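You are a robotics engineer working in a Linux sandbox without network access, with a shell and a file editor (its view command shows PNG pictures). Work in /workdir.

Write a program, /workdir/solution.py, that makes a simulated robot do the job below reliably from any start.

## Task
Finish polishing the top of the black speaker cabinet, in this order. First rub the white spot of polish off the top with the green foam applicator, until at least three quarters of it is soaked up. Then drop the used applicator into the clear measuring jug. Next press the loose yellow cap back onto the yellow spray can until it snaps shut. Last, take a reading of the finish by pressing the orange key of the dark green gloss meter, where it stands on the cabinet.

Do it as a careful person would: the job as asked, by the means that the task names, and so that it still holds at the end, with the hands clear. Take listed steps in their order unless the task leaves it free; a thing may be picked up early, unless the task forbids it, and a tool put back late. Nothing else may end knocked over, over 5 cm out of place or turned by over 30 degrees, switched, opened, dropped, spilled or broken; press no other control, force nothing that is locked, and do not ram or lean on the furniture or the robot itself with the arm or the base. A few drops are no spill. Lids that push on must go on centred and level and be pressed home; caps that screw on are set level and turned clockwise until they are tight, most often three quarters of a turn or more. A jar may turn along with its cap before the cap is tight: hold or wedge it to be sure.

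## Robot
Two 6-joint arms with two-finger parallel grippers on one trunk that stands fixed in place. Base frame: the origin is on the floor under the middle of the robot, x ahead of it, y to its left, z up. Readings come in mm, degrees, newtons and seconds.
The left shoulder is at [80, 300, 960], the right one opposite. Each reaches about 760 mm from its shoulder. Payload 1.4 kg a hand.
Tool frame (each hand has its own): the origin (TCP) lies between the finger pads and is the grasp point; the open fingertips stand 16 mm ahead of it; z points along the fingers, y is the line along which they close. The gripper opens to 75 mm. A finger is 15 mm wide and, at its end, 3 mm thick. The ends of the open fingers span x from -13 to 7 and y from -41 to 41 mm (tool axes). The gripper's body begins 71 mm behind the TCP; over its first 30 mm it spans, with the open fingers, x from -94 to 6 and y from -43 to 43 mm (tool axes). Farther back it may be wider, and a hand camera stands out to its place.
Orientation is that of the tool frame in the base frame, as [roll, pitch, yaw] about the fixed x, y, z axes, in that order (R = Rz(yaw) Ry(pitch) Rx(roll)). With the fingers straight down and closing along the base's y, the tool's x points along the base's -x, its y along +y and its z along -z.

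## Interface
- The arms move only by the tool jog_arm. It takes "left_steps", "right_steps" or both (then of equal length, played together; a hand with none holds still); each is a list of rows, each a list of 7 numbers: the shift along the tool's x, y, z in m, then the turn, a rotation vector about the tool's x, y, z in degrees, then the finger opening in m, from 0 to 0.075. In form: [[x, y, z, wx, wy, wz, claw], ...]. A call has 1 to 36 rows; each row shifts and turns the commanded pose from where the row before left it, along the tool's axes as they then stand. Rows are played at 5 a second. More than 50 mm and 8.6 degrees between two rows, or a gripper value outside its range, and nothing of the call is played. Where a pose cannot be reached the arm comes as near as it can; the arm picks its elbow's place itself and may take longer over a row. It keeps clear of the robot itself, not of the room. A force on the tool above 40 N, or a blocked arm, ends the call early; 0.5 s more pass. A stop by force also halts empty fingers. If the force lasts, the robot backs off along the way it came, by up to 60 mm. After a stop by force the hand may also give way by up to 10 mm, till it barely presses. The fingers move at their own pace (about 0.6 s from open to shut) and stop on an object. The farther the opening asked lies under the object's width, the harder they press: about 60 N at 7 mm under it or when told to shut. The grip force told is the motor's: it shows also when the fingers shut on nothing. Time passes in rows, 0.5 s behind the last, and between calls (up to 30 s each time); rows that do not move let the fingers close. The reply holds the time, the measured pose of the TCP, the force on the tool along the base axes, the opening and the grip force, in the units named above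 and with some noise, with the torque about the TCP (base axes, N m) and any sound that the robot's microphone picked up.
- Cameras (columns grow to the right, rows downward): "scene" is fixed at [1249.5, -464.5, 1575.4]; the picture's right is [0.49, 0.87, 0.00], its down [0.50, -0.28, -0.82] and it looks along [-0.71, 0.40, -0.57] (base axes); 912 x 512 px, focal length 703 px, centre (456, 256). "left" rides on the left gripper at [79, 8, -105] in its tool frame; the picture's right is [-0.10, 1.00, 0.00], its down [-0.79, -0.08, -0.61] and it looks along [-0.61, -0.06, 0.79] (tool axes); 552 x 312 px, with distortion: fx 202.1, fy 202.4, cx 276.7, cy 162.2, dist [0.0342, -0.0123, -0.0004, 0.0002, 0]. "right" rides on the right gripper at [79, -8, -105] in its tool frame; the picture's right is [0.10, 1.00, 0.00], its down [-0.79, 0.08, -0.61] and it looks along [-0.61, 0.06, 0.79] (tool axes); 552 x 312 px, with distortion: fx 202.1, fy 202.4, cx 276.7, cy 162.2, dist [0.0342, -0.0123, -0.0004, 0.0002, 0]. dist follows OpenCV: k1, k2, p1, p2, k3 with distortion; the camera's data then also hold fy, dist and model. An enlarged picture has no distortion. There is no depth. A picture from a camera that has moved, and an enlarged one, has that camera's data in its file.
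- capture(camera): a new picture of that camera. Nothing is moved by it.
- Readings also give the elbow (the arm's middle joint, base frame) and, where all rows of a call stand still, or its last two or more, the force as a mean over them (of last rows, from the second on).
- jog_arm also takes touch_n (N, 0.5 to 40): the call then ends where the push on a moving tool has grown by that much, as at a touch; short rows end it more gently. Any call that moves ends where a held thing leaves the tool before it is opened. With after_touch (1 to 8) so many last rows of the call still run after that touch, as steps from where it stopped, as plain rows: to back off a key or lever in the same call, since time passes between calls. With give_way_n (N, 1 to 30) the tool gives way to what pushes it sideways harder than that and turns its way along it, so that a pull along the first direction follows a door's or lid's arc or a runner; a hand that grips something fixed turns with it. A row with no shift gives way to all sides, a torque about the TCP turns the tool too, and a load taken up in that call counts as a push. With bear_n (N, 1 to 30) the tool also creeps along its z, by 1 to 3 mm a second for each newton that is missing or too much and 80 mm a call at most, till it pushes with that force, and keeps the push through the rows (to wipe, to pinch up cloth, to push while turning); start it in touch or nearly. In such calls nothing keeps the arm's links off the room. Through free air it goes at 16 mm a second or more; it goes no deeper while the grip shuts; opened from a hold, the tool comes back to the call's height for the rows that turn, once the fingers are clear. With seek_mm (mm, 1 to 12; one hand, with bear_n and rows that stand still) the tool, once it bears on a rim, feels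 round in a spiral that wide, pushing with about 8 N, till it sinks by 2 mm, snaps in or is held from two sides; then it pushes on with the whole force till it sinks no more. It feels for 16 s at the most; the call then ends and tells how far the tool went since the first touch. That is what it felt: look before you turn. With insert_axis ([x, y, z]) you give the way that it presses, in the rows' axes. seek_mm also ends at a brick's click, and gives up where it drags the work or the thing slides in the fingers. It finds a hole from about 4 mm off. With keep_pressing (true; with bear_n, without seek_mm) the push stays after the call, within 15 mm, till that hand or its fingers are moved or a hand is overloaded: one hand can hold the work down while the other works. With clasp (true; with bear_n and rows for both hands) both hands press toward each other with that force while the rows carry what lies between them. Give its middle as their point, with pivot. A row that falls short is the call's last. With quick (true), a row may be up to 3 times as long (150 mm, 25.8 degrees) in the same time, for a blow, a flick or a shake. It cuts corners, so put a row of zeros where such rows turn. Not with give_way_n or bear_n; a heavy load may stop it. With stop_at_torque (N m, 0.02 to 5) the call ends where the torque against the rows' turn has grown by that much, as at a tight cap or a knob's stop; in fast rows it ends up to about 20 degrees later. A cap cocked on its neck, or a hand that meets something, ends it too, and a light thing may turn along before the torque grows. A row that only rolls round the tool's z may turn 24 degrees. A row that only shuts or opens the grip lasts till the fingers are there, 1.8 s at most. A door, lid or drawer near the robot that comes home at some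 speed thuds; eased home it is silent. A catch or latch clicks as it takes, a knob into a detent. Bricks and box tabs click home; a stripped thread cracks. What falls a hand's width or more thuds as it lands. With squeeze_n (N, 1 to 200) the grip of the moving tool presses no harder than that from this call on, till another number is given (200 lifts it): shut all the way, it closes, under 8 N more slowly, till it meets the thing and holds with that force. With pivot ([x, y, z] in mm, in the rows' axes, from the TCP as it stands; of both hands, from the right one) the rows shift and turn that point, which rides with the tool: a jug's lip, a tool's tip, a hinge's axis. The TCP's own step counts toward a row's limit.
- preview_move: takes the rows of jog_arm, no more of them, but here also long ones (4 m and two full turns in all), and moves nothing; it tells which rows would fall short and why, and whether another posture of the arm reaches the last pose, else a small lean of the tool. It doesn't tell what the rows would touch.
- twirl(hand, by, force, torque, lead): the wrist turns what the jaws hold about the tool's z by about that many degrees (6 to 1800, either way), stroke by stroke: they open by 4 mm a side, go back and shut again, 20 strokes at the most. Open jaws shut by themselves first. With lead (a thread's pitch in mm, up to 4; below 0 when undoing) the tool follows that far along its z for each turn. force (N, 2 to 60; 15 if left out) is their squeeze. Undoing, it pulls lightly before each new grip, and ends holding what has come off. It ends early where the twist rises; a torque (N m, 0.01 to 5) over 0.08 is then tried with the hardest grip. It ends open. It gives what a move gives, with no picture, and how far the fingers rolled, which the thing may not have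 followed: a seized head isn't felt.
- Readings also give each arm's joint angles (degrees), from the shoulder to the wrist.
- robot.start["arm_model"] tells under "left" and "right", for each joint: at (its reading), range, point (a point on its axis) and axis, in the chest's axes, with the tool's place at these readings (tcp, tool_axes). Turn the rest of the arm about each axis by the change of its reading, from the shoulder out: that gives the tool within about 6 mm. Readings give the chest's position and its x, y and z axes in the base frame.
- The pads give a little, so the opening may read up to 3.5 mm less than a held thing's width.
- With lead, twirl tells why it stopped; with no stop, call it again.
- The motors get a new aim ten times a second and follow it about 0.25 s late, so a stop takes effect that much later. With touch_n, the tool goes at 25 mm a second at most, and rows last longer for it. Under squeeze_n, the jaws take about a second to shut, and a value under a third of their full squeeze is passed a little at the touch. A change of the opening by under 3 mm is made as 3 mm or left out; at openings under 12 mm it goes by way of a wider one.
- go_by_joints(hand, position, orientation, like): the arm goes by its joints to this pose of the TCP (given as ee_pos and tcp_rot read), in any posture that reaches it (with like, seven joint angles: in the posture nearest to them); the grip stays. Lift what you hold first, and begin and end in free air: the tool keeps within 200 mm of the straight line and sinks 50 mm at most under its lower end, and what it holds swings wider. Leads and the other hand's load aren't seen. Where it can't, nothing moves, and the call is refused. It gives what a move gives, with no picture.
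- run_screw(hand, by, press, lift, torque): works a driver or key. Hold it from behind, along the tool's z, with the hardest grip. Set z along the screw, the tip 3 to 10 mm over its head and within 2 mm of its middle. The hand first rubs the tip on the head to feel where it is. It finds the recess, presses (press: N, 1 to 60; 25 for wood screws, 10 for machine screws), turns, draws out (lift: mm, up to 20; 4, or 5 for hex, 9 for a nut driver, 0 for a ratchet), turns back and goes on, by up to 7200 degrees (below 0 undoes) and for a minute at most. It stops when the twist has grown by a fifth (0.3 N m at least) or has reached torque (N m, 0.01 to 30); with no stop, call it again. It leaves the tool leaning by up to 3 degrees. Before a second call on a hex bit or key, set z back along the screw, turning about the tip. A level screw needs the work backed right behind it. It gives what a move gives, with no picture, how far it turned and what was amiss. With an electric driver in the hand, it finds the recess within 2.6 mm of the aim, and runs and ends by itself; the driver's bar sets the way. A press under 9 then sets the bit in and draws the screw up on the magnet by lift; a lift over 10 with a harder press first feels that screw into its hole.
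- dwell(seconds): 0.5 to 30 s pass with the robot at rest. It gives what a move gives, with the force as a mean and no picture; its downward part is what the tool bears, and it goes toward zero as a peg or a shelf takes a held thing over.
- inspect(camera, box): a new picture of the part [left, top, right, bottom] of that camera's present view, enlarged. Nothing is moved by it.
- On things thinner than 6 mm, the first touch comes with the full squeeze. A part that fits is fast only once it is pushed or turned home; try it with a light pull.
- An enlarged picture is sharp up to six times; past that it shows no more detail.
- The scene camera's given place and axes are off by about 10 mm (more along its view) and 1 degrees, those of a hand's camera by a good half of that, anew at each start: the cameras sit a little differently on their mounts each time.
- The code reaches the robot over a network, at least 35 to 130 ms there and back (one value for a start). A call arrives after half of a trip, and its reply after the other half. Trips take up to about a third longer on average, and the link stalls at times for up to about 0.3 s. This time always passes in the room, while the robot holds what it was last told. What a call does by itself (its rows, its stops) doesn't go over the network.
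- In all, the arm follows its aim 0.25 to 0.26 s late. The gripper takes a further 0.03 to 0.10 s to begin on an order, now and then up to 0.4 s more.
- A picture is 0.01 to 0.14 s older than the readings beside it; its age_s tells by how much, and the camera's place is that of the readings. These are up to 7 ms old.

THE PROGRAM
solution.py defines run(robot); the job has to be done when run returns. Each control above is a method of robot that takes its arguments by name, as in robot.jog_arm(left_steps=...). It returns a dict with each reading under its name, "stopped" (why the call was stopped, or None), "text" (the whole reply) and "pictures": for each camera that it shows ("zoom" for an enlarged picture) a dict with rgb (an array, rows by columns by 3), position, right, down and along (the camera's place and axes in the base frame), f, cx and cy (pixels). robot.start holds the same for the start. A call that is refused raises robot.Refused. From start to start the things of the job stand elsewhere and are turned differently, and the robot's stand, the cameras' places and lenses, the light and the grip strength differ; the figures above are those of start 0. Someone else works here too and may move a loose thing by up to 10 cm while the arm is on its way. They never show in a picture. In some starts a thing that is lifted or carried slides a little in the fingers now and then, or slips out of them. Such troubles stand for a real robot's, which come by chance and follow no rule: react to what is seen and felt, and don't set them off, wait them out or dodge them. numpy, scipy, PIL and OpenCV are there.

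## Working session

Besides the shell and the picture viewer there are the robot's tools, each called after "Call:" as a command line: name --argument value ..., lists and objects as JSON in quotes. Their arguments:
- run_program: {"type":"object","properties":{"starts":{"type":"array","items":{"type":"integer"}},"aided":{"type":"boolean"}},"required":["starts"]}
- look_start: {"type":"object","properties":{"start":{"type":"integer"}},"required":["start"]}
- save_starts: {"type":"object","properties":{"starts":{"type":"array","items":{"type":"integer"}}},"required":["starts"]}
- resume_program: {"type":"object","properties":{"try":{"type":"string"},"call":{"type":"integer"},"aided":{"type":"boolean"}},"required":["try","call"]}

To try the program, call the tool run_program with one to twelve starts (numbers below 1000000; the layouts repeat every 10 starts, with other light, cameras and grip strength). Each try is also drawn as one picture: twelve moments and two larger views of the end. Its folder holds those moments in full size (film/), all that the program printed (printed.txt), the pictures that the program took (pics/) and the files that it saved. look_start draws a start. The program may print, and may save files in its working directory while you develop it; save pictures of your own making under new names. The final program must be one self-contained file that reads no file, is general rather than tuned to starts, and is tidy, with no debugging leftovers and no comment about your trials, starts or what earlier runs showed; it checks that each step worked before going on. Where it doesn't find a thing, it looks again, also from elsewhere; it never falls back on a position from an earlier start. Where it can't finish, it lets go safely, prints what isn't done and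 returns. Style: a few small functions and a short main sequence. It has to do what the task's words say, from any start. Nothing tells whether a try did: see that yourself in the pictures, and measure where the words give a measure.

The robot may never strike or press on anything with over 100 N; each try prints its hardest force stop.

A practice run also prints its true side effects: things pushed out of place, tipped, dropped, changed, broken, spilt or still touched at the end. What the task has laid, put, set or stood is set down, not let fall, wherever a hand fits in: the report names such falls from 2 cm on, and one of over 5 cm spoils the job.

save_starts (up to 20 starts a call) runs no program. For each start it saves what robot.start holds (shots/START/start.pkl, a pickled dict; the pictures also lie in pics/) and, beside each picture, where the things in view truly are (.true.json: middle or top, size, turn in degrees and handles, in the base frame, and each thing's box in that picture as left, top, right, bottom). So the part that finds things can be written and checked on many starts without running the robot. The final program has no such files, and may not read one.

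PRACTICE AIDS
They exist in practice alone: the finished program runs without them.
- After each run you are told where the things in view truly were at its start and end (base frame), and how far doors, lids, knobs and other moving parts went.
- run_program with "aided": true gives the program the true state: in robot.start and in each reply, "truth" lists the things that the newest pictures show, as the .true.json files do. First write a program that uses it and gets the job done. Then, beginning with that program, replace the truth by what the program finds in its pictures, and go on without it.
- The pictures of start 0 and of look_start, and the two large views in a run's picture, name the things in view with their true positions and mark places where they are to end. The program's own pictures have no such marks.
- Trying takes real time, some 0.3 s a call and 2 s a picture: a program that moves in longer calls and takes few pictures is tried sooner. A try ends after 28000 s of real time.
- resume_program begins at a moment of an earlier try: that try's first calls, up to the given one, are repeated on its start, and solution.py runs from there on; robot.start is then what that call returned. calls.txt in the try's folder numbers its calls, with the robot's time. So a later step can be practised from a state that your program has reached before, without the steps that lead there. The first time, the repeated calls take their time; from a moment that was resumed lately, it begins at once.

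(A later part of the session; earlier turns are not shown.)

```bash
cd /workdir; ls -la . src dev; cat src/a_core.py
```

```text
.:
total 36
drwxr-xr-x  8 agent agent 4096 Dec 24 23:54 .
drwxr-xr-x 22 root  root  4096 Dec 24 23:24 ..
drwxr-xr-x  3 agent agent 4096 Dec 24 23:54 dev
drwxr-xr-x  2 agent agent 4096 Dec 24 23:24 pics
drwxr-xr-x 18 agent agent 4096 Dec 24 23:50 runs
drwxr-xr-x 22 agent agent 4096 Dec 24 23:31 shots
-rw-r--r--  1 agent agent  480 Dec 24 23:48 solution.py
drwxr-xr-x  2 agent agent 4096 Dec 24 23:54 src
drwxr-xr-x  3 agent agent 4096 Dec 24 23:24 start0

dev:
total 26232
drwxr-xr-x 3 agent agent    4096 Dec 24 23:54 .
drwxr-xr-x 8 agent agent    4096 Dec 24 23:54 ..
drwxr-xr-x 2 agent agent    4096 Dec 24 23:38 __pycache__
-rw-r--r-- 1 agent agent 1777902 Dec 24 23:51 a.png
-rw-r--r-- 1 agent agent 1643431 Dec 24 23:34 b.png
-rw-r--r-- 1 agent agent     980 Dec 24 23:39 col.py
-rw-r--r-- 1 agent agent     618 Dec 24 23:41 dims.pkl
-rw-r--r-- 1 agent agent    3953 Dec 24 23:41 dims.py
-rw-r--r-- 1 agent agent    1442 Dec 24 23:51 fing.py
-rw-r--r-- 1 agent agent    2402 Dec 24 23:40 fit.py
-rw-r--r-- 1 agent agent     710 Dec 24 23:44 grip.py
-rw-r--r-- 1 agent agent    6170 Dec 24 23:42 hand.pkl
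-rw-r--r-- 1 agent agent    1100 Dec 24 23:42 hand.py
-rw-r--r-- 1 agent agent    1145 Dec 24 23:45 joff.py
-rw-r--r-- 1 agent agent     591 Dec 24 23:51 jug.py
-rw-r--r-- 1 agent agent    1423 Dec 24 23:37 kin.py
-rw-r--r-- 1 agent agent 2829971 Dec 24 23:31 m0.png
-rw-r--r-- 1 agent agent 2829658 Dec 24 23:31 m12.png
-rw-r--r-- 1 agent agent 2808418 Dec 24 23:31 m16.png
-rw-r--r-- 1 agent agent 2841363 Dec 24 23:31 m4.png
-rw-r--r-- 1 agent agent 2642860 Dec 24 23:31 m8.png
-rw-r--r-- 1 agent agent    2603 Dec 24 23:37 mot.py
-rw-r--r-- 1 agent agent     910 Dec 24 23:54 t_scene.py
-rw-r--r-- 1 agent agent 9399092 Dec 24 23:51 tips.pkl
-rw-r--r-- 1 agent agent    1305 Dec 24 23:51 tips.py

src:
total 36
drwxr-xr-x 2 agent agent  4096 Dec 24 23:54 .
drwxr-xr-x 8 agent agent  4096 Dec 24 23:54 ..
-rw-r--r-- 1 agent agent 27603 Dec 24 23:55 a_core.py
"""Wipe the polish off the cabinet, put the applicator in the jug, cap the can, take a gloss reading.

Lengths are in mm, angles in degrees, poses are 4 x 4 matrices. Cameras and arms are not quite where
they are said to be, so their errors are estimated along with the things' places, by fitting the
things' outlines to the pictures.
"""
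from functools import cached_property
from itertools import product

import cv2
import numpy as np
from scipy import ndimage
from scipy.spatial import ConvexHull
from scipy.spatial.transform import Rotation


class Failed(Exception):
    """A step cannot be finished."""


# ---------------------------------------------------------------- geometry

def frame(x=0.0, y=0.0, z=0.0, wx=0.0, wy=0.0, wz=0.0):
    """The pose with this shift and this rotation vector."""
    pose = np.eye(4)
    pose[:3, :3] = cv2.Rodrigues(np.radians([wx, wy, wz]))[0]
    pose[:3, 3] = x, y, z
    return pose


def between(a, b):
    """The shift and the rotation vector that lead from pose a to pose b, in a's axes."""
    step = np.linalg.solve(a, b)
    return np.r_[step[:3, 3], Rotation.from_matrix(step[:3, :3]).as_rotvec(degrees=True)]


def placed(pose, points):
    return np.asarray(points) @ pose[:3, :3].T + pose[:3, 3]


def pointing(place, heading, tilt, roll=0.0):
    """A tool pose whose fingers point down, tilted outward along the heading."""
    return frame(*place, wz=heading) @ frame(wy=180 - tilt) @ frame(wz=roll)


def line(a, b, step, turn):
    """Poses from a (left out) straight to b, at most this step and this turn apart."""
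    move = between(a, b)
    count = int(max(np.linalg.norm(move[:3]) / step, np.linalg.norm(move[3:]) / turn)) + 1
    return [a @ frame(*move * (i + 1) / count) for i in range(count)]


def turned(*profile, sides=48):
    """Corners of a round body, from its (radius, height) pairs."""
    angles = np.linspace(0, 2 * np.pi, sides, endpoint=False)
    return np.array([(r * np.cos(a), r * np.sin(a), z) for r, z in profile for a in angles])


def block(length, width, height, corner, edge):
    """Corners of a box with rounded upright corners and bevelled edges."""
    points = turned((corner - edge, 0), (corner, edge), (corner, height - edge), (corner - edge, height), sides=16)
    points = placed(frame(wz=11.25), points)
    return points + np.sign(points) * [length / 2 - corner, width / 2 - corner, 0]


def box(xs, ys, zs):
    return np.array(list(product(xs, ys, zs)), float)


class Solid:
    """A convex body, for finding what it hides and what comes near it."""

    def __init__(self, corners):
        self.corners = np.asarray(corners, float)
        self.faces = np.unique(ConvexHull(self.corners).equations.round(3), axis=0)

    @cached_property
    def points(self):
        a, b = (self.corners[i] for i in np.triu_indices(len(self.corners)))
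        cloud = np.vstack([self.corners] + [a + (b - a) * share for share in (0.25, 0.5, 0.75)])
        return cloud[np.unique(cloud // 14, axis=0, return_index=True)[1]]

    def heights(self, pose, points):
        return (points - pose[:3, 3]) @ (pose[:3, :3] @ self.faces[:, :3].T) + self.faces[:, 3]

    def distance(self, pose, points):
        return self.heights(pose, points).max(axis=-1)

    def hides(self, pose, eye, points, margin):
        start, end = self.heights(pose, eye) - margin, self.heights(pose, points) - margin
        crossing = start / (start - end + 1e-9)
        enter = np.where(start > end, crossing, 0).max(axis=1)
        return enter < np.where(start > end, 1, crossing).min(axis=1).clip(max=1)


# ---------------------------------------------------------------- the things and the hand

CAP_HEIGHT, CAN_SHOULDER, CAN_HEIGHT, KEY_HEIGHT, JUG_HEIGHT = 52, 162, 195, 69, 146
OPEN = 75
FINGERTIP = np.array([(7, 0.3, 16), (7, 3.2, 16), (-4.4, 0.3, 16), (-30, 0.8, -12), (7, 6.5, -2)])
OUTLINES = {
    "applicator": ("green", block(95, 65, 32, 8, 2)),
    "meter": ("teal", block(120, 46, 62, 6, 3)),
    "key": ("orange", turned((10, 62), (10, KEY_HEIGHT - 1), (9, KEY_HEIGHT))),
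    "can": ("yellow", turned((27.3, 4), (27.3, CAN_SHOULDER))),
    "cap": ("yellow", turned((28.2, 0), (28.2, CAP_HEIGHT - 2.5), (26, CAP_HEIGHT))),
    "fingertip a": ("dark", FINGERTIP + [0, OPEN / 2, 0]),
    "fingertip b": ("dark", (FINGERTIP + [0, OPEN / 2, 0]) * [1, -1, 1]),
}
THINGS = ("applicator", "meter", "key", "can", "cap")
SOLIDS = {
    "applicator": Solid(box((-47, 47), (-32, 32), (0, 32))),
    "meter": Solid(box((-60, 60), (-23, 23), (0, 62))),
    "key": Solid(turned((10, 62), (10, KEY_HEIGHT), sides=8)),
    "can": Solid(turned((29, 0), (29, CAN_SHOULDER + 5), (9, CAN_HEIGHT), sides=12)),
    "cap": Solid(turned((29, 0), (29, CAP_HEIGHT), sides=12)),
    "jug": Solid(turned((49, 0), (61, JUG_HEIGHT), sides=16)),
}
FINGER = np.vstack([box((-5, 7), (0, 3), (16,)), box((-48, 7), (0, 15), (-31,)), box((-48, 8), (0, 28), (-55,))])
FINGERS = [Solid(FINGER), Solid(FINGER * [1, -1, 1])]
CARRIAGE = box((-94, 8), (-10, 29), (-72, -48))
CARRIAGES = [Solid(CARRIAGE), Solid(CARRIAGE * [1, -1, 1])]
HAND_BODY = [Solid(box((-94, 6), (-45, 45), (-90, -65))), Solid(turned((32, -205), (32, -90), sides=8) - [44, 0, 0])]
CAMERA_STALK = Solid(np.vstack([box((68, 101), (-22, 22), (-132, -100)), box((-15,), (-8, 8), (-128, -114))]))
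COLOURS = {  # hue from, hue to, least saturation, least brightness as a share of the room's grey
    "green": (92, 146, 0.18, 0.17), "teal": (148, 200, 0.18, 0.12),
    "yellow": (39, 66, 0.35, 0.31), "orange": (16, 38, 0.45, 0.45),
}


def hand_parts(opening):
    """The gripper's solids with their poses in the tool frame."""
    sliding = [(solid, frame(y=sign * opening / 2))
               for pair in (FINGERS, CARRIAGES) for solid, sign in zip(pair, (1, -1))]
    return sliding + [(solid, frame()) for solid in HAND_BODY]


def outline(name, corners, pixels, eye, count=80):
    """Points on a convex thing's outline, in its own axes, and the outward normals in the picture."""
    def around(index):
        hull = index[cv2.convexHull(pixels[index].astype(np.float32), returnPoints=False).ravel()]
        ahead = np.roll(hull, -1)
        edge = pixels[ahead] - pixels[hull]
        length = np.linalg.norm(edge, axis=1) + 1e-9
        ends = np.cumsum(length)
        at = (np.arange(count) + 0.5) / count * ends[-1]
        i = np.searchsorted(ends, at)
        back = ((ends[i] - at) / length[i])[:, None]
        return corners[hull[i]] * back + corners[ahead[i]] * (1 - back), edge[i, ::-1] * [1, -1] / length[i, None]

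    points, normals = around(np.arange(len(corners)))
    if name != "can":
        return points, normals
    # Only the label's two ends are yellow all round, and the dome hides the far side of its upper edge.
    middle = (points[:, 2] > 20) & (points[:, 2] < CAN_SHOULDER - 15) & (np.arange(count) % 3 > 0)
    kept = ~middle & (points[:, 2] < CAN_SHOULDER - 1)
    rim, rim_normals = around(np.flatnonzero(corners[:, 2] == CAN_SHOULDER))
    near = rim[:, :2] @ eye[:2] > 9 * np.linalg.norm(eye[:2])
    return np.vstack([points[kept], rim[near]]), np.vstack([normals[kept], -rim_normals[near]])


# ---------------------------------------------------------------- pictures

def room_grey(rgb):
    """The colour that the room's light grey has in a camera."""
    pixels = rgb.reshape(-1, 3).astype(np.float32)
    bright = pixels.max(axis=1)
    grey = (bright - pixels.min(axis=1) < 0.16 * bright) & (bright > np.percentile(bright, 60)) & (bright < 250)
    return np.median(pixels[grey], axis=0)


def camera_pose(picture):
    pose = frame(*picture["position"])
    pose[:3, :3] = Rotation.from_matrix(np.column_stack([picture[k] for k in ("right", "down", "along")])).as_matrix()
    return pose


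class View:
    """An undistorted picture, scaled so that the room's grey is 1."""

    def __init__(self, camera, picture, grey):
        self.camera = camera
        self.f, self.centre = picture["f"], np.array([picture["cx"], picture["cy"]])
        self.size = np.array(picture["rgb"].shape[1::-1])
        self.rgb = cv2.GaussianBlur(picture["rgb"].astype(np.float32), (0, 0), 0.7) / grey
        hue, saturation, value = cv2.split(cv2.cvtColor(self.rgb, cv2.COLOR_RGB2HSV))
        self.masks = {name: (hue >= low) & (hue <= high) & (saturation > pale) & (value > dim)
                      for name, (low, high, pale, dim) in COLOURS.items()}
        self.masks["dark"] = (value < 0.5) & (saturation < 0.3)

    def project(self, eye, points):
        local = (points - eye[:3, 3]) @ eye[:3, :3]
        return local[..., :2] / np.maximum(local[..., 2:], 1) * self.f + self.centre

    def holds(self, pixels, border=3):
        return ((pixels > border) & (pixels < self.size - border)).all(axis=-1)

    def at(self, image, pixels):
        """The image's values at these pixels, blended between neighbours."""
        flat = (pixels - 0.5).astype(np.float32).reshape(-1, pixels.shape[-2], 2)
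        values = cv2.remap(image.astype(np.float32), flat, None, cv2.INTER_LINEAR, borderMode=cv2.BORDER_REPLICATE)
        return values.reshape(pixels.shape[:-1] + image.shape[2:])

    def edges(self, colour, pixels, normals, reach):
        """How far along each normal the colour ends, in pixels; nan where it doesn't within reach."""
        steps = np.arange(-int(reach.max()) - 5, int(reach.max()) + 6)
        rays = pixels[:, None] + normals[:, None] * steps[:, None]
        drop = ndimage.correlate1d(self.at(self.masks[colour], rays), np.array([1, 1, 1, 0, -1, -1, -1]) / 3)
        drop[abs(steps) > reach[:, None]] = 0
        best = np.argmax(drop - 0.25 * abs(steps) / reach[:, None], axis=1)
        change = np.gradient(self.at(self.rgb, rays), axis=1)
        weight = (change ** 2).sum(axis=2) * (abs(steps - steps[best, None]) <= 2) + 1e-12
        return np.where(drop[np.arange(len(best)), best] > 0.6, weight @ steps / weight.sum(axis=1), np.nan)


# ---------------------------------------------------------------- the estimate

STANDING, NUDGED, IN_HAND = (40, 40, 0.3, 0.2, 0.2, 20), (5, 5, 0.3, 0.2, 0.2, 4), (4, 4, 4, 5, 5, 5)
SPREADS = {
    "scene camera": (8, 8, 12, 0.8, 0.8, 0.8), "top": (0.01, 0.01, 25, 0.01, 0.01, 0.01),
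    **{side + part: spread for side in ("left", "right") for part, spread in (
        ("", (3, 3, 4, 0.5, 0.5, 0.5)), (" joints", (1, 1.8, 1.8, 2, 2, 2.2)), (" camera", (3, 3, 6, 0.4, 0.4, 0.4)))},
    **{name: STANDING for name in THINGS + ("jug",)},
}
ROW = {name: i for i, name in enumerate(SPREADS)}


class World:
    """A tree of poses. Each has a parent, a nominal pose in it and an estimated error of six numbers."""

    def __init__(self, robot):
        self.robot = robot
        self.errors = np.zeros((len(SPREADS), 6))
        self.covariance = np.diag(np.square(np.ravel(list(SPREADS.values()))))
        self.start = robot.start["pictures"]
        self.grey = {camera: room_grey(picture["rgb"]) for camera, picture in self.start.items()}
        self.nodes = {"scene camera": (None, camera_pose(self.start["scene"])), "top": (None, frame(z=750))}
        self.arms = {side: Arm(self, side) for side in ("left", "right")}
        self.note(robot.start)
        for side in self.arms:
            self.nodes[side + " camera"] = side, np.linalg.solve(self.nodes[side][1], camera_pose(self.start[side]))

    def note(self, reply):
        """Take in the arms' readings. The farther an arm went, the less its last correction counts."""
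        for side, arm in self.arms.items():
            arm.read(reply)
            if side in self.nodes:
                move = between(self.nodes[side][1], arm.reading)
                way = np.linalg.norm(move[:3]) + 4 * np.linalg.norm(move[3:])
                self.loosen(side, np.sqrt(way / 200) * np.array([1.5, 1.5, 1.5, 0.35, 0.35, 0.35]))
            self.nodes[side] = None, arm.reading

    def loosen(self, name, spread):
        rows = np.arange(6) + 6 * ROW[name]
        self.covariance[rows, rows] += np.square(spread)

    def put(self, name, pose, parent, spread):
        """Start a thing's estimate afresh, at this pose on the top or in a hand."""
        self.nodes[name] = parent, np.linalg.solve(self.pose(parent), pose)
        rows = np.arange(6) + 6 * ROW[name]
        self.errors[ROW[name]] = self.covariance[rows] = self.covariance[:, rows] = 0
        self.loosen(name, spread)

    def pose(self, name, errors=None):
        errors = self.errors if errors is None else errors
        parent, nominal = self.nodes[name]
        if name in self.arms:
            return nominal @ frame(*errors[ROW[name]] + self.arms[name].jacobian @ errors[ROW[name + " joints"]])
        pose = nominal @ frame(*errors[ROW[name]])
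        return pose if parent is None else self.pose(parent, errors) @ pose

    def place(self, name):
        return self.pose(name)[:3, 3]

    @property
    def top(self):
        return self.place("top")[2]

    def view(self, camera, points=None, margin=15):
        """A new picture, enlarged on these points if there are any."""
        whole = View(camera, self.start[camera], self.grey[camera])
        low, high = np.zeros(2), whole.size
        if points is not None:
            eye = self.pose(camera + " camera")
            pixels = whole.project(eye, points).clip(0, whole.size)
            half = (np.ptp(pixels, axis=0) / 2 + margin * whole.f / np.linalg.norm(points.mean(axis=0) - eye[:3, 3]))
            half = whole.size * np.clip((half / whole.size).max(), 0.1, 0.5)
            middle = np.clip((pixels.min(axis=0) + pixels.max(axis=0)) / 2, half, whole.size - half)
            low, high = middle - half, middle + half
        reply = self.robot.inspect(camera=camera, box=[int(round(v)) for v in (*low, *high)])
        return View(camera, reply["pictures"]["zoom"], self.grey[camera])

    def corners(self, *names):
        return np.vstack([placed(self.pose(name), SOLIDS[name].corners) for name in names if name in self.nodes])

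    def hidden(self, camera, points, but=()):
        """Which points a hand or another thing hides from the camera."""
        eye = self.place(camera + " camera")
        hidden = np.zeros(len(points), bool)
        for side, arm in self.arms.items():
            for solid, pose in hand_parts(arm.opening):
                hidden |= solid.hides(self.pose(side) @ pose, eye, points, 1.5 if side == camera else 4)
        for name, solid in SOLIDS.items():
            if name in self.nodes and name not in but and name not in ("jug", "key"):
                hidden |= solid.hides(self.pose(name), eye, points, -1.5)
        return hidden

    def marks(self, view, name, pose):
        """The points of a thing's outline that the view should show, their normals, and their share of all."""
        eye, corners = self.pose(view.camera + " camera"), OUTLINES[name][1]
        if ((placed(pose, corners) - eye[:3, 3]) @ eye[:3, 2]).min() < 15:
            return corners[:0], corners[:0, :2], 0
        points, normals = outline(name, corners, view.project(eye, placed(pose, corners)),
                                  np.linalg.solve(pose, eye)[:3, 3])
        shown = view.holds(view.project(eye, placed(pose, points)))
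        if name in THINGS:
            shown &= ~self.hidden(view.camera, placed(pose, points), but=(name,))
        return points[shown], normals[shown], shown.mean()

    def fit(self, views, names):
        """Update the estimate from the outlines of these things, closing in on them step by step."""
        prior, stiffness = self.errors.ravel().copy(), np.linalg.inv(self.covariance)
        for narrowing in (1, 0.6, 0.35, 0.2, 0.1, 0):
            found = [self.compare(view, name, narrowing) for view in views for name in names]
            slopes, gaps, noise, tolerance = (np.concatenate(part) for part in zip(*found))
            step = np.zeros(prior.size)
            for _ in range(6):
                weighted = slopes.T / (12 * noise ** 2) / (1 + ((gaps - slopes @ step) / tolerance) ** 2)
                step = np.linalg.solve(stiffness + weighted @ slopes,
                                       weighted @ gaps - stiffness @ (self.errors.ravel() - prior))
            self.errors += step.reshape(-1, 6)
        self.covariance = np.linalg.inv(stiffness + weighted @ slopes)

    def compare(self, view, name, narrowing):
        """The gaps between an outline and the picture's edges, and how they change with the errors."""
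        node, camera = name if name in THINGS else view.camera, view.camera + " camera"
        points, normals, share = self.marks(view, name, self.pose(node))
        slopes = np.zeros((len(points), self.errors.size))
        if share < 0.1:
            return slopes[:0], np.zeros(0), np.zeros(0), np.zeros(0)

        def pixels(errors):
            return view.project(self.pose(camera, errors), placed(self.pose(node, errors), points))

        now = pixels(self.errors)
        for row, column in product(self.chain(node) | self.chain(camera), range(6)):
            errors = self.errors.copy()
            errors[row, column] += 0.01
            slopes[:, 6 * row + column] = ((pixels(errors) - now) * normals).sum(axis=1) / 0.01
        scale = view.f / np.linalg.norm(placed(self.pose(node), points) - self.place(camera), axis=1)
        noise = 0.3 + 0.25 * scale
        spread = np.sqrt(((slopes @ self.covariance) * slopes).sum(axis=1))
        reach = np.maximum(np.minimum(2.5 * spread, 25 * scale + 10) * narrowing, 2 + scale)
        gaps = view.edges(OUTLINES[name][0], now, normals, reach)
        met = ~np.isnan(gaps)
        return slopes[met], gaps[met], noise[met], np.maximum(reach / 3, 1.5 * noise)[met]

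    def chain(self, name):
        """The rows of the errors that a pose depends on."""
        if name is None:
            return set()
        return {ROW[name], ROW.get(name + " joints", ROW[name])} | self.chain(self.nodes[name][0])

    def support(self, view, name):
        """The share of a thing's outline that should show in the view, and the share that is found there."""
        pose = self.pose(name if name in THINGS else view.camera)
        points, normals, share = self.marks(view, name, pose)
        if share < 0.1:
            return 0, 0
        eye, points = self.pose(view.camera + " camera"), placed(pose, points)
        reach = 1.5 + 1.5 * view.f / np.linalg.norm(points - eye[:3, 3], axis=1)
        gaps = view.edges(OUTLINES[name][0], view.project(eye, points), normals, reach)
        return share, share * np.mean(~np.isnan(gaps))

    def search(self, view, name):
        """The best match for a thing standing anywhere on the top: the share of its outline found, and its pose."""
        colour, corners = OUTLINES[name]
        eye, mask = self.pose(view.camera + " camera"), view.masks[colour]
        rows, columns = np.nonzero(cv2.erode(mask.astype(np.uint8), np.ones((3, 3))))
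        rays = np.c_[(np.c_[columns, rows] - view.centre) / view.f, np.ones(len(rows))] @ eye[:3, :3].T
        depth = (self.top + corners[:, 2].mean() - eye[2, 3]) / np.minimum(rays[:, 2], -1e-3)
        feet = eye[:2, 3] + rays[:, :2] * depth[:, None]
        cells, counts = np.unique(feet[(feet[:, 0] > 150) & (np.hypot(*feet.T) < 1000)] // 48, axis=0, return_counts=True)
        shifts = box(np.arange(-24, 24, 3), np.arange(-24, 24, 3), (0,))
        others = [self.place(other) for other in THINGS if other in self.nodes and self.nodes[other][0] == "top"
                  and not {name, other} & {"key"} and other != name]
        best = 0, None
        for cell, yaw in product(cells[np.argsort(-counts)[:14]], range(-90, 90, 6 if colour in ("green", "teal") else 180)):
            pose = frame(*(cell + 0.5) * 48, self.top, wz=yaw)
            points, normals = outline(name, corners, view.project(eye, placed(pose, corners)),
                                      np.linalg.solve(pose, eye)[:3, 3], 40)
            pixels = view.project(eye, placed(pose, points) + shifts[:, None])
            band = normals * (1 + 2.5 * view.f / np.linalg.norm(pose[:3, 3] - eye[:3, 3]))
            inner, outer = (np.rint(pixels + sign * band - 0.5).clip(0, view.size - 1).astype(int) for sign in (-1, 1))
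            score = (mask[inner[..., 1], inner[..., 0]] & ~mask[outer[..., 1], outer[..., 0]] & view.holds(pixels)).mean(axis=1)
            for other in others:
                score[np.linalg.norm(pose[:3, 3] + shifts - other, axis=1) < 45] = 0
            if score.max() > best[0]:
                score[self.hidden(view.camera, placed(pose, corners.mean(axis=0)) + shifts, but=(name,))] = 0
            if score.max() > best[0]:
                best = score.max(), frame(*shifts[score.argmax()]) @ pose
        return best


# ---------------------------------------------------------------- the arms

class Arm:
    def __init__(self, world, side):
        self.world, self.side = world, side
        model, moving = world.robot.start["arm_model"][side], [0, 1, 3, 4, 5, 6]
        chest = np.array(world.robot.start["chest position"])
        self.home, self.limits, axes, pivots = (np.array(model[k])[moving] for k in ("at", "range", "axis", "point"))
        self.axes, self.pivots = axes / np.linalg.norm(axes, axis=1, keepdims=True), pivots + chest
        self.tool = frame(*model["tcp"] + chest)
        self.tool[:3, :3] = Rotation.from_matrix(np.transpose(model["tool_axes"])).as_matrix()
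        self.grip = OPEN

    def read(self, reply):
        self.reading = frame(*reply[self.side + "_ee_pos"])
        self.reading[:3, :3] = Rotation.from_euler("xyz", reply[self.side + "_tcp_rot"], degrees=True).as_matrix()
        self.joints = np.delete(reply[self.side + "_joint angles"], 2)
        self.opening, self.force = reply[self.side + "_gripper_width"], np.array(reply[self.side + "_wrist_force"])
        self.jacobian = self.forward(self.joints)[1]

    @property
    def pose(self):
        return self.world.pose(self.side)

    def forward(self, joints):
        """The tool's pose, its change with each joint in its own axes, and the joints' places."""
        link, axes, pivots = np.eye(4), [], []
        for axis, pivot, angle in zip(self.axes, self.pivots, joints - self.home):
            axes.append(link[:3, :3] @ axis)
            pivots.append(placed(link, pivot))
            turn = frame(*pivot, *axis * angle)
            turn[:3, 3] -= turn[:3, :3] @ pivot
            link = link @ turn
        tool, axes, pivots = link @ self.tool, np.array(axes), np.array(pivots)
        swing = np.radians(np.cross(axes, tool[:3, 3] - pivots))
        return tool, np.hstack([swing @ tool[:3, :3], axes @ tool[:3, :3]]).T, pivots

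    def solve(self, goal, joints):
        """The joint angles that reach the goal with some reserve, and the joints' places; else None."""
        weights = np.array([1, 1, 1, 4, 4, 4])
        low, high = self.limits[:, 0] + [4, 4, 24, 4, 4, 4], self.limits[:, 1] - 4
        for _ in range(12):
            tool, jacobian, pivots = self.forward(joints)
            miss, jacobian = between(tool, goal) * weights, jacobian * weights[:, None]
            if np.linalg.norm(miss) < 1.5:
                return joints, pivots
            step = np.linalg.solve(jacobian.T @ jacobian + 0.03 * np.eye(6), jacobian.T @ miss)
            joints = np.clip(joints + step / max(1, abs(step).max() / 30), low, high)
        return None

    def as_read(self, goal):
        """What the readings will say when the tool truly is at the goal."""
        joints, _ = self.solve(goal, self.joints) or (self.joints, None)
        errors = self.world.errors
        error = errors[ROW[self.side]] + self.forward(joints)[1] @ errors[ROW[self.side + " joints"]]
        return goal @ np.linalg.inv(frame(*error))

    def room(self, way, touching=(), opening=None, enough=-np.inf):
        """The least distance between arm and things along these poses; very low where one is out of reach."""
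        world, joints, least = self.world, self.joints, 30
        parts = hand_parts(self.opening if opening is None else opening) + [(CAMERA_STALK, frame())]
        parts += [(SOLIDS[name], np.linalg.solve(self.pose, world.pose(name))) for name in SOLIDS
                  if name in world.nodes and world.nodes[name][0] == self.side]
        hand = np.vstack([placed(pose, solid.points) for solid, pose in parts])
        things = [(SOLIDS[name], world.pose(name)) for name in SOLIDS
                  if name in world.nodes and name not in touching and world.nodes[name][0] != self.side]
        for pose in way[:1] + [pose for a, b in zip(way, way[1:]) for pose in line(a, b, 18, 8)]:
            solution = self.solve(pose, joints)
            if solution is None:
                return -100
            joints, pivots = solution
            points, links = placed(pose, hand), np.linspace(pivots[2], pivots[3], 7)
            least = min([least] + [solid.distance(at, points).min() for solid, at in things]
                        + [solid.distance(at, links).min() - 45 for solid, at in things])
            if "top" not in touching:
                least = min(least, points[:, 2].min() - world.top)
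            if least <= enough:
                break
        return least

    def play(self, poses, **options):
        """Run through these poses, given as read; says why the arm was stopped, if it was."""
        rows = [[*(step[:3] / 1000).tolist(), *step[3:].tolist(), self.grip / 1000]
                for step in map(between, [self.reading] + poses, poses)]
        for first in range(0, len(rows), 36):
            self.reply = self.world.robot.jog_arm(**{self.side + "_steps": rows[first:first + 36]}, **options)
            self.world.note(self.reply)
            if self.reply["stopped"]:
                break
        return self.reply["stopped"]

    def move(self, goal, step=20, **options):
        """Go straight to the goal."""
        return self.play(line(self.reading, self.as_read(goal), step, 6), **options)

    def settle(self, goal, within=1.0):
        """Go to the goal and work off what friction leaves of the way."""
        for _ in range(6):
            if self.move(goal, 10) or np.linalg.norm(between(self.pose, goal) * [1, 1, 1, 0.7, 0.7, 0.7]) < within:
                break

    def set_grip(self, opening, **options):
        self.grip = opening
        self.play([self.reading] * 2, **options)

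    def travel(self, goal):
        """Go to the goal by a way that keeps clear of everything."""
        def lifted(pose, up, back):
            inward = self.pivots[0, :2] - pose[:2, 3]
            return frame(*inward / np.linalg.norm(inward) * back, up) @ pose

        start = self.pose
        lifts = [(0, 0), (40, 0), (80, 0), (80, 50), (140, 0), (140, 70), (200, 50), (200, 130), (260, 130)]
        ways = [[start] + [lifted(start, *a)] * any(a) + [lifted(goal, *b)] * any(b) + [goal] for a, b in product(lifts, lifts)]
        ways.sort(key=lambda way: sum(np.linalg.norm(a[:3, 3] - b[:3, 3]) for a, b in zip(way, way[1:])))
        wanted = min(22, self.room([start]) - 1, self.room([goal]) - 1)
        best, most = None, min(3, wanted - 3)
        for way in ways:
            room = self.room([line(start, way[1], 6, 3)[0]] + way[1:], enough=most)
            if room > most:
                best, most = way, room
            if best and most >= wanted:
                break
        if best is None:
            raise Failed(f"the {self.side} arm finds no clear way")
        for pose in best[1:]:
            if self.move(pose):
                raise Failed(f"the {self.side} arm ran into something")
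```

View /workdir/start0/pics/000_scene.png

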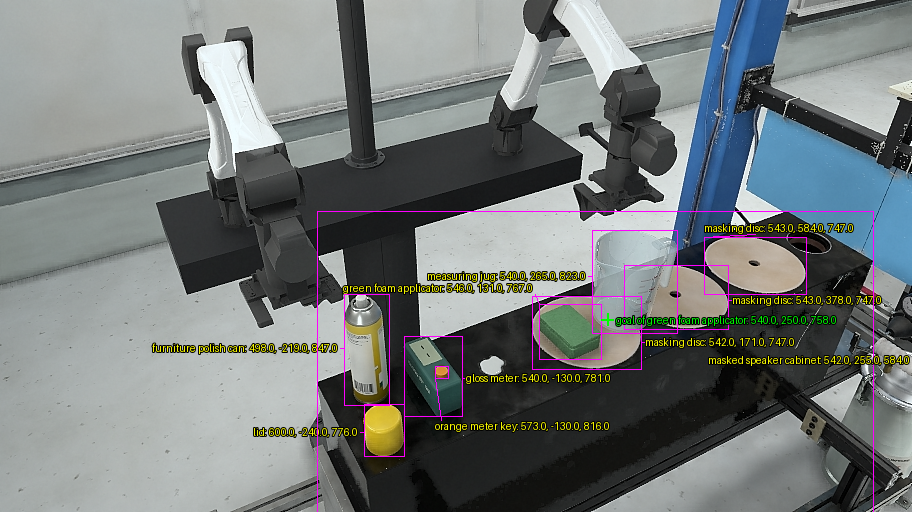

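```bash
cd /workdir; cat solution.py; cat dev/t_scene.py; cat dev/jug.py; ls runs; ls runs/003_start0 runs/003_start0/pics | head -60; cat shots/0/pics/*scene*.true.json | head -c 3000; nproc; free -g
```

```text
import sys; sys.path.insert(0,'/workdir/dev')
from mot import *
def run(robot):
    S=robot.start; log=[]
    for h,y in (('left',250),('right',-300)):
        a=Arm(robot,h)
        a.go([330,y,1010],down_pose(0,28)); a.hold(.075)
        log.append(dict(side=h,p=a.p,R=a.R,w=a.r[h+'_gripper_width'],h=robot.inspect(camera=h,box=[184,95,368,199])['pictures']['zoom'],full=robot.inspect(camera=h,box=[0,0,552,312])['pictures']['zoom']))
    pickle.dump(log,open('data.pkl','wb'))
import sys,pickle,json,time; sys.path.insert(0,'/workdir/src')
from a_core import *
np.set_printoptions(precision=1,suppress=True,linewidth=200)
class R: pass
NM=dict(applicator='foam',meter='gloss',key='key',can='can',cap='lid')
for i in range(20):
    r=R(); r.start=pickle.load(open(f'shots/{i}/start.pkl','rb')); T=json.load(open(f'shots/{i}/pics/000_scene.true.json'))['things']
    w=World(r); v=View('scene',r.start['pictures']['scene'],w.grey['scene']); t0=time.time(); out=[]
    for n in THINGS:
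        s,p=w.search(v,n); out.append(round(s,2))
        if p is not None: w.put(n,p,'top',STANDING)
    t1=time.time(); w.fit([v],[n for n in THINGS if n in w.nodes]); t2=time.time()
    print(i,np.round(out,2).tolist(),'top',round(w.top),' '.join(f"{n[:3]} {w.place(n)[:2]-[t for t in T if NM[n] in t['name']][0]['centre'][:2]} {w.support(v,n)[1]:.2f}" for n in THINGS),round(t1-t0,1),round(t2-t1,1))
from dims import *
X,D=pickle.load(open('dev/dims.pkl','rb'))
ims=[]
for k,s in enumerate((0,1,2,4)):
    d=pickle.load(open(f'runs/003_start{s}/data.pkl','rb'))
    p=moved(d['scene'][4],X[k]); im=p['rgb'].copy(); c=np.array(T(d,'jug')[0]['centre'])*[1,1,0]+[0,-15,751]
    draw(im,p,c+ring(59,145)); draw(im,p,c+ring(48,0),(255,0,0))
    u=int(proj(p,c+[0,0,70])[0]); u=np.clip(u,250,im.shape[1]-250); ims.append(im[:505,u-250:u+250])
a=cv2.imread('dev/a.png')
b=np.vstack([np.hstack(ims[:2]),np.hstack(ims[2:])])[...,::-1]
cv2.imwrite('dev/a.png',np.vstack([cv2.resize(a,(1000,281)),b]))
002_start0
003_start0
003_start1
003_start2
003_start4
004_start2
005_start21
005_start22
005_start23
005_start24
005_start25
005_start26
005_start27
005_start28
005_start29
005_start30
runs/003_start0:
calls.txt
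data.pkl
film
film.png
pics
printed.txt
solution.py

runs/003_start0/pics:
000_left.json
000_left.png
000_right.json
000_right.png
000_scene.json
000_scene.png
001_zoom.json
001_zoom.png
002_zoom.json
002_zoom.png
003_zoom.json
003_zoom.png
004_zoom.json
004_zoom.png
005_zoom.json
005_zoom.png
006_zoom.json
006_zoom.png
008_zoom.json
008_zoom.png
010_zoom.json
010_zoom.png
013_zoom.json
013_zoom.png
015_zoom.json
015_zoom.png
017_zoom.json
017_zoom.png
019_zoom.json
019_zoom.png
022_zoom.json
022_zoom.png
024_zoom.json
024_zoom.png
026_zoom.json
026_zoom.png
030_zoom.json
030_zoom.png
032_zoom.json
032_zoom.png
034_zoom.json
034_zoom.png
037_zoom.json
037_zoom.png
039_zoom.json
039_zoom.png
041_zoom.json
041_zoom.png
044_zoom.json
044_zoom.png
{"time_s": 0.0, "things": [{"name": "green foam applicator", "centre": [546.0, 131.0, 767.0], "corners": [[500.0, 159.0, 754.0], [503.0, 99.0, 768.0], [592.0, 103.0, 780.0], [589.0, 163.0, 754.0]], "top_z": 782.0, "box": [539, 304, 601, 359]}, {"name": "measuring jug", "centre": [540.0, 265.0, 823.0], "size": [173.0, 120.0, 145.0], "yaw": 90.0, "tilt": 0, "foot_top_z": [751.0, 896.0], "handles": [[540.0, 345.0, 830.0]], "box": [592, 230, 677, 333]}, {"name": "furniture polish can", "centre": [498.0, -219.0, 847.0], "size": [57.0, 57.0, 195.0], "yaw": -78.0, "tilt": 0, "foot_top_z": [750.0, 945.0], "box": [344, 294, 389, 405]}, {"name": "orange meter key", "centre": [573.0, -130.0, 816.0], "handles": [[573.0, -130.0, 819.0]], "moves": "slides", "axis": [0.0, 0.0, -1.0], "now": -0.0, "shut_open": [0.0, 3.0], "box": [435, 366, 448, 378]}, {"name": "masking disc", "centre": [543.0, 378.0, 747.0], "size": [189.0, 189.0, 7.0], "yaw": 127.0, "tilt": 0, "foot_top_z": [744.0, 751.0], "box": [624, 265, 728, 329]}, {"name": "masking disc", "centre":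 [542.0, 171.0, 747.0], "size": [189.0, 189.0, 7.0], "yaw": 90.0, "tilt": 0, "foot_top_z": [744.0, 751.0], "box": [532, 296, 641, 369]}, {"name": "lid", "centre": [600.0, -240.0, 776.0], "size": [57.0, 57.0, 52.0], "yaw": 90.0, "tilt": 0, "foot_top_z": [750.0, 802.0], "box": [364, 404, 404, 456]}, {"name": "gloss meter", "centre": [540.0, -130.0, 781.0], "size": [46.0, 120.0, 62.0], "yaw": 90.0, "tilt": 0, "foot_top_z": [750.0, 812.0], "box": [404, 336, 462, 416]}, {"name": "masked speaker cabinet", "centre": [542.0, 255.0, 584.0], "size": [1090.0, 215.0, 333.0], "yaw": 90.0, "tilt": 0, "foot_top_z": [417.0, 750.0], "box": [317, 211, 873, 512]}, {"name": "masking disc", "centre": [543.0, 584.0, 747.0], "size": [189.0, 189.0, 7.0], "yaw": 164.0, "tilt": 0, "foot_top_z": [744.0, 751.0], "box": [704, 237, 806, 294]}]}2
               total        used        free      shared  buff/cache   available
Mem:               3           0           3           0           0           3
Swap:              0           0           0
```

View /workdir/start0/pics/000_left.png

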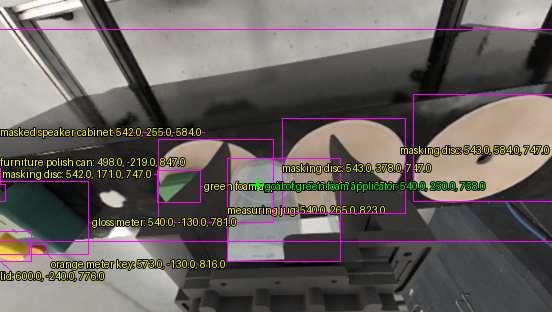

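View /workdir/start0/pics/000_right.png

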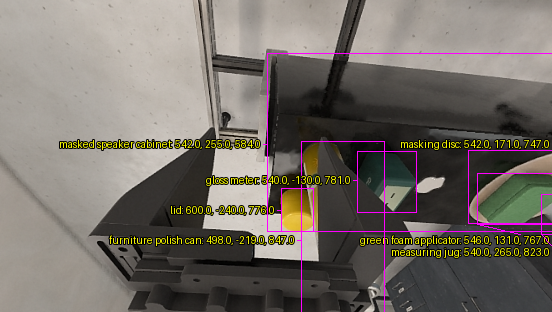

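```bash
cd /workdir; cat > dev/t_jugview.py <<'E'
import sys,pickle,json; sys.path.insert(0,'/workdir/src')
from a_core import *
ims=[]
for i in range(20):
    s=pickle.load(open(f'shots/{i}/start.pkl','rb')); T=json.load(open(f'shots/{i}/pics/000_scene.true.json'))['things']
    j=[t for t in T if 'jug' in t['name']]
    if not j: ims.append(np.zeros((260,260,3),np.uint8)); continue
    b=j[0]['box']; c=(b[0]+b[2])//2,(b[1]+b[3])//2; h=int(max(b[2]-b[0],b[3]-b[1])*.7)
    im=cv2.getRectSubPix(s['pictures']['scene']['rgb'],(2*h,2*h),c)
    ims.append(cv2.resize(im,(260,260),interpolation=cv2.INTER_CUBIC))
cv2.imwrite('dev/a.png',np.vstack([np.hstack(ims[k:k+5]) for k in range(0,20,5)])[...,::-1])
E
python3 dev/t_jugview.py
```

```text
(no output)
```

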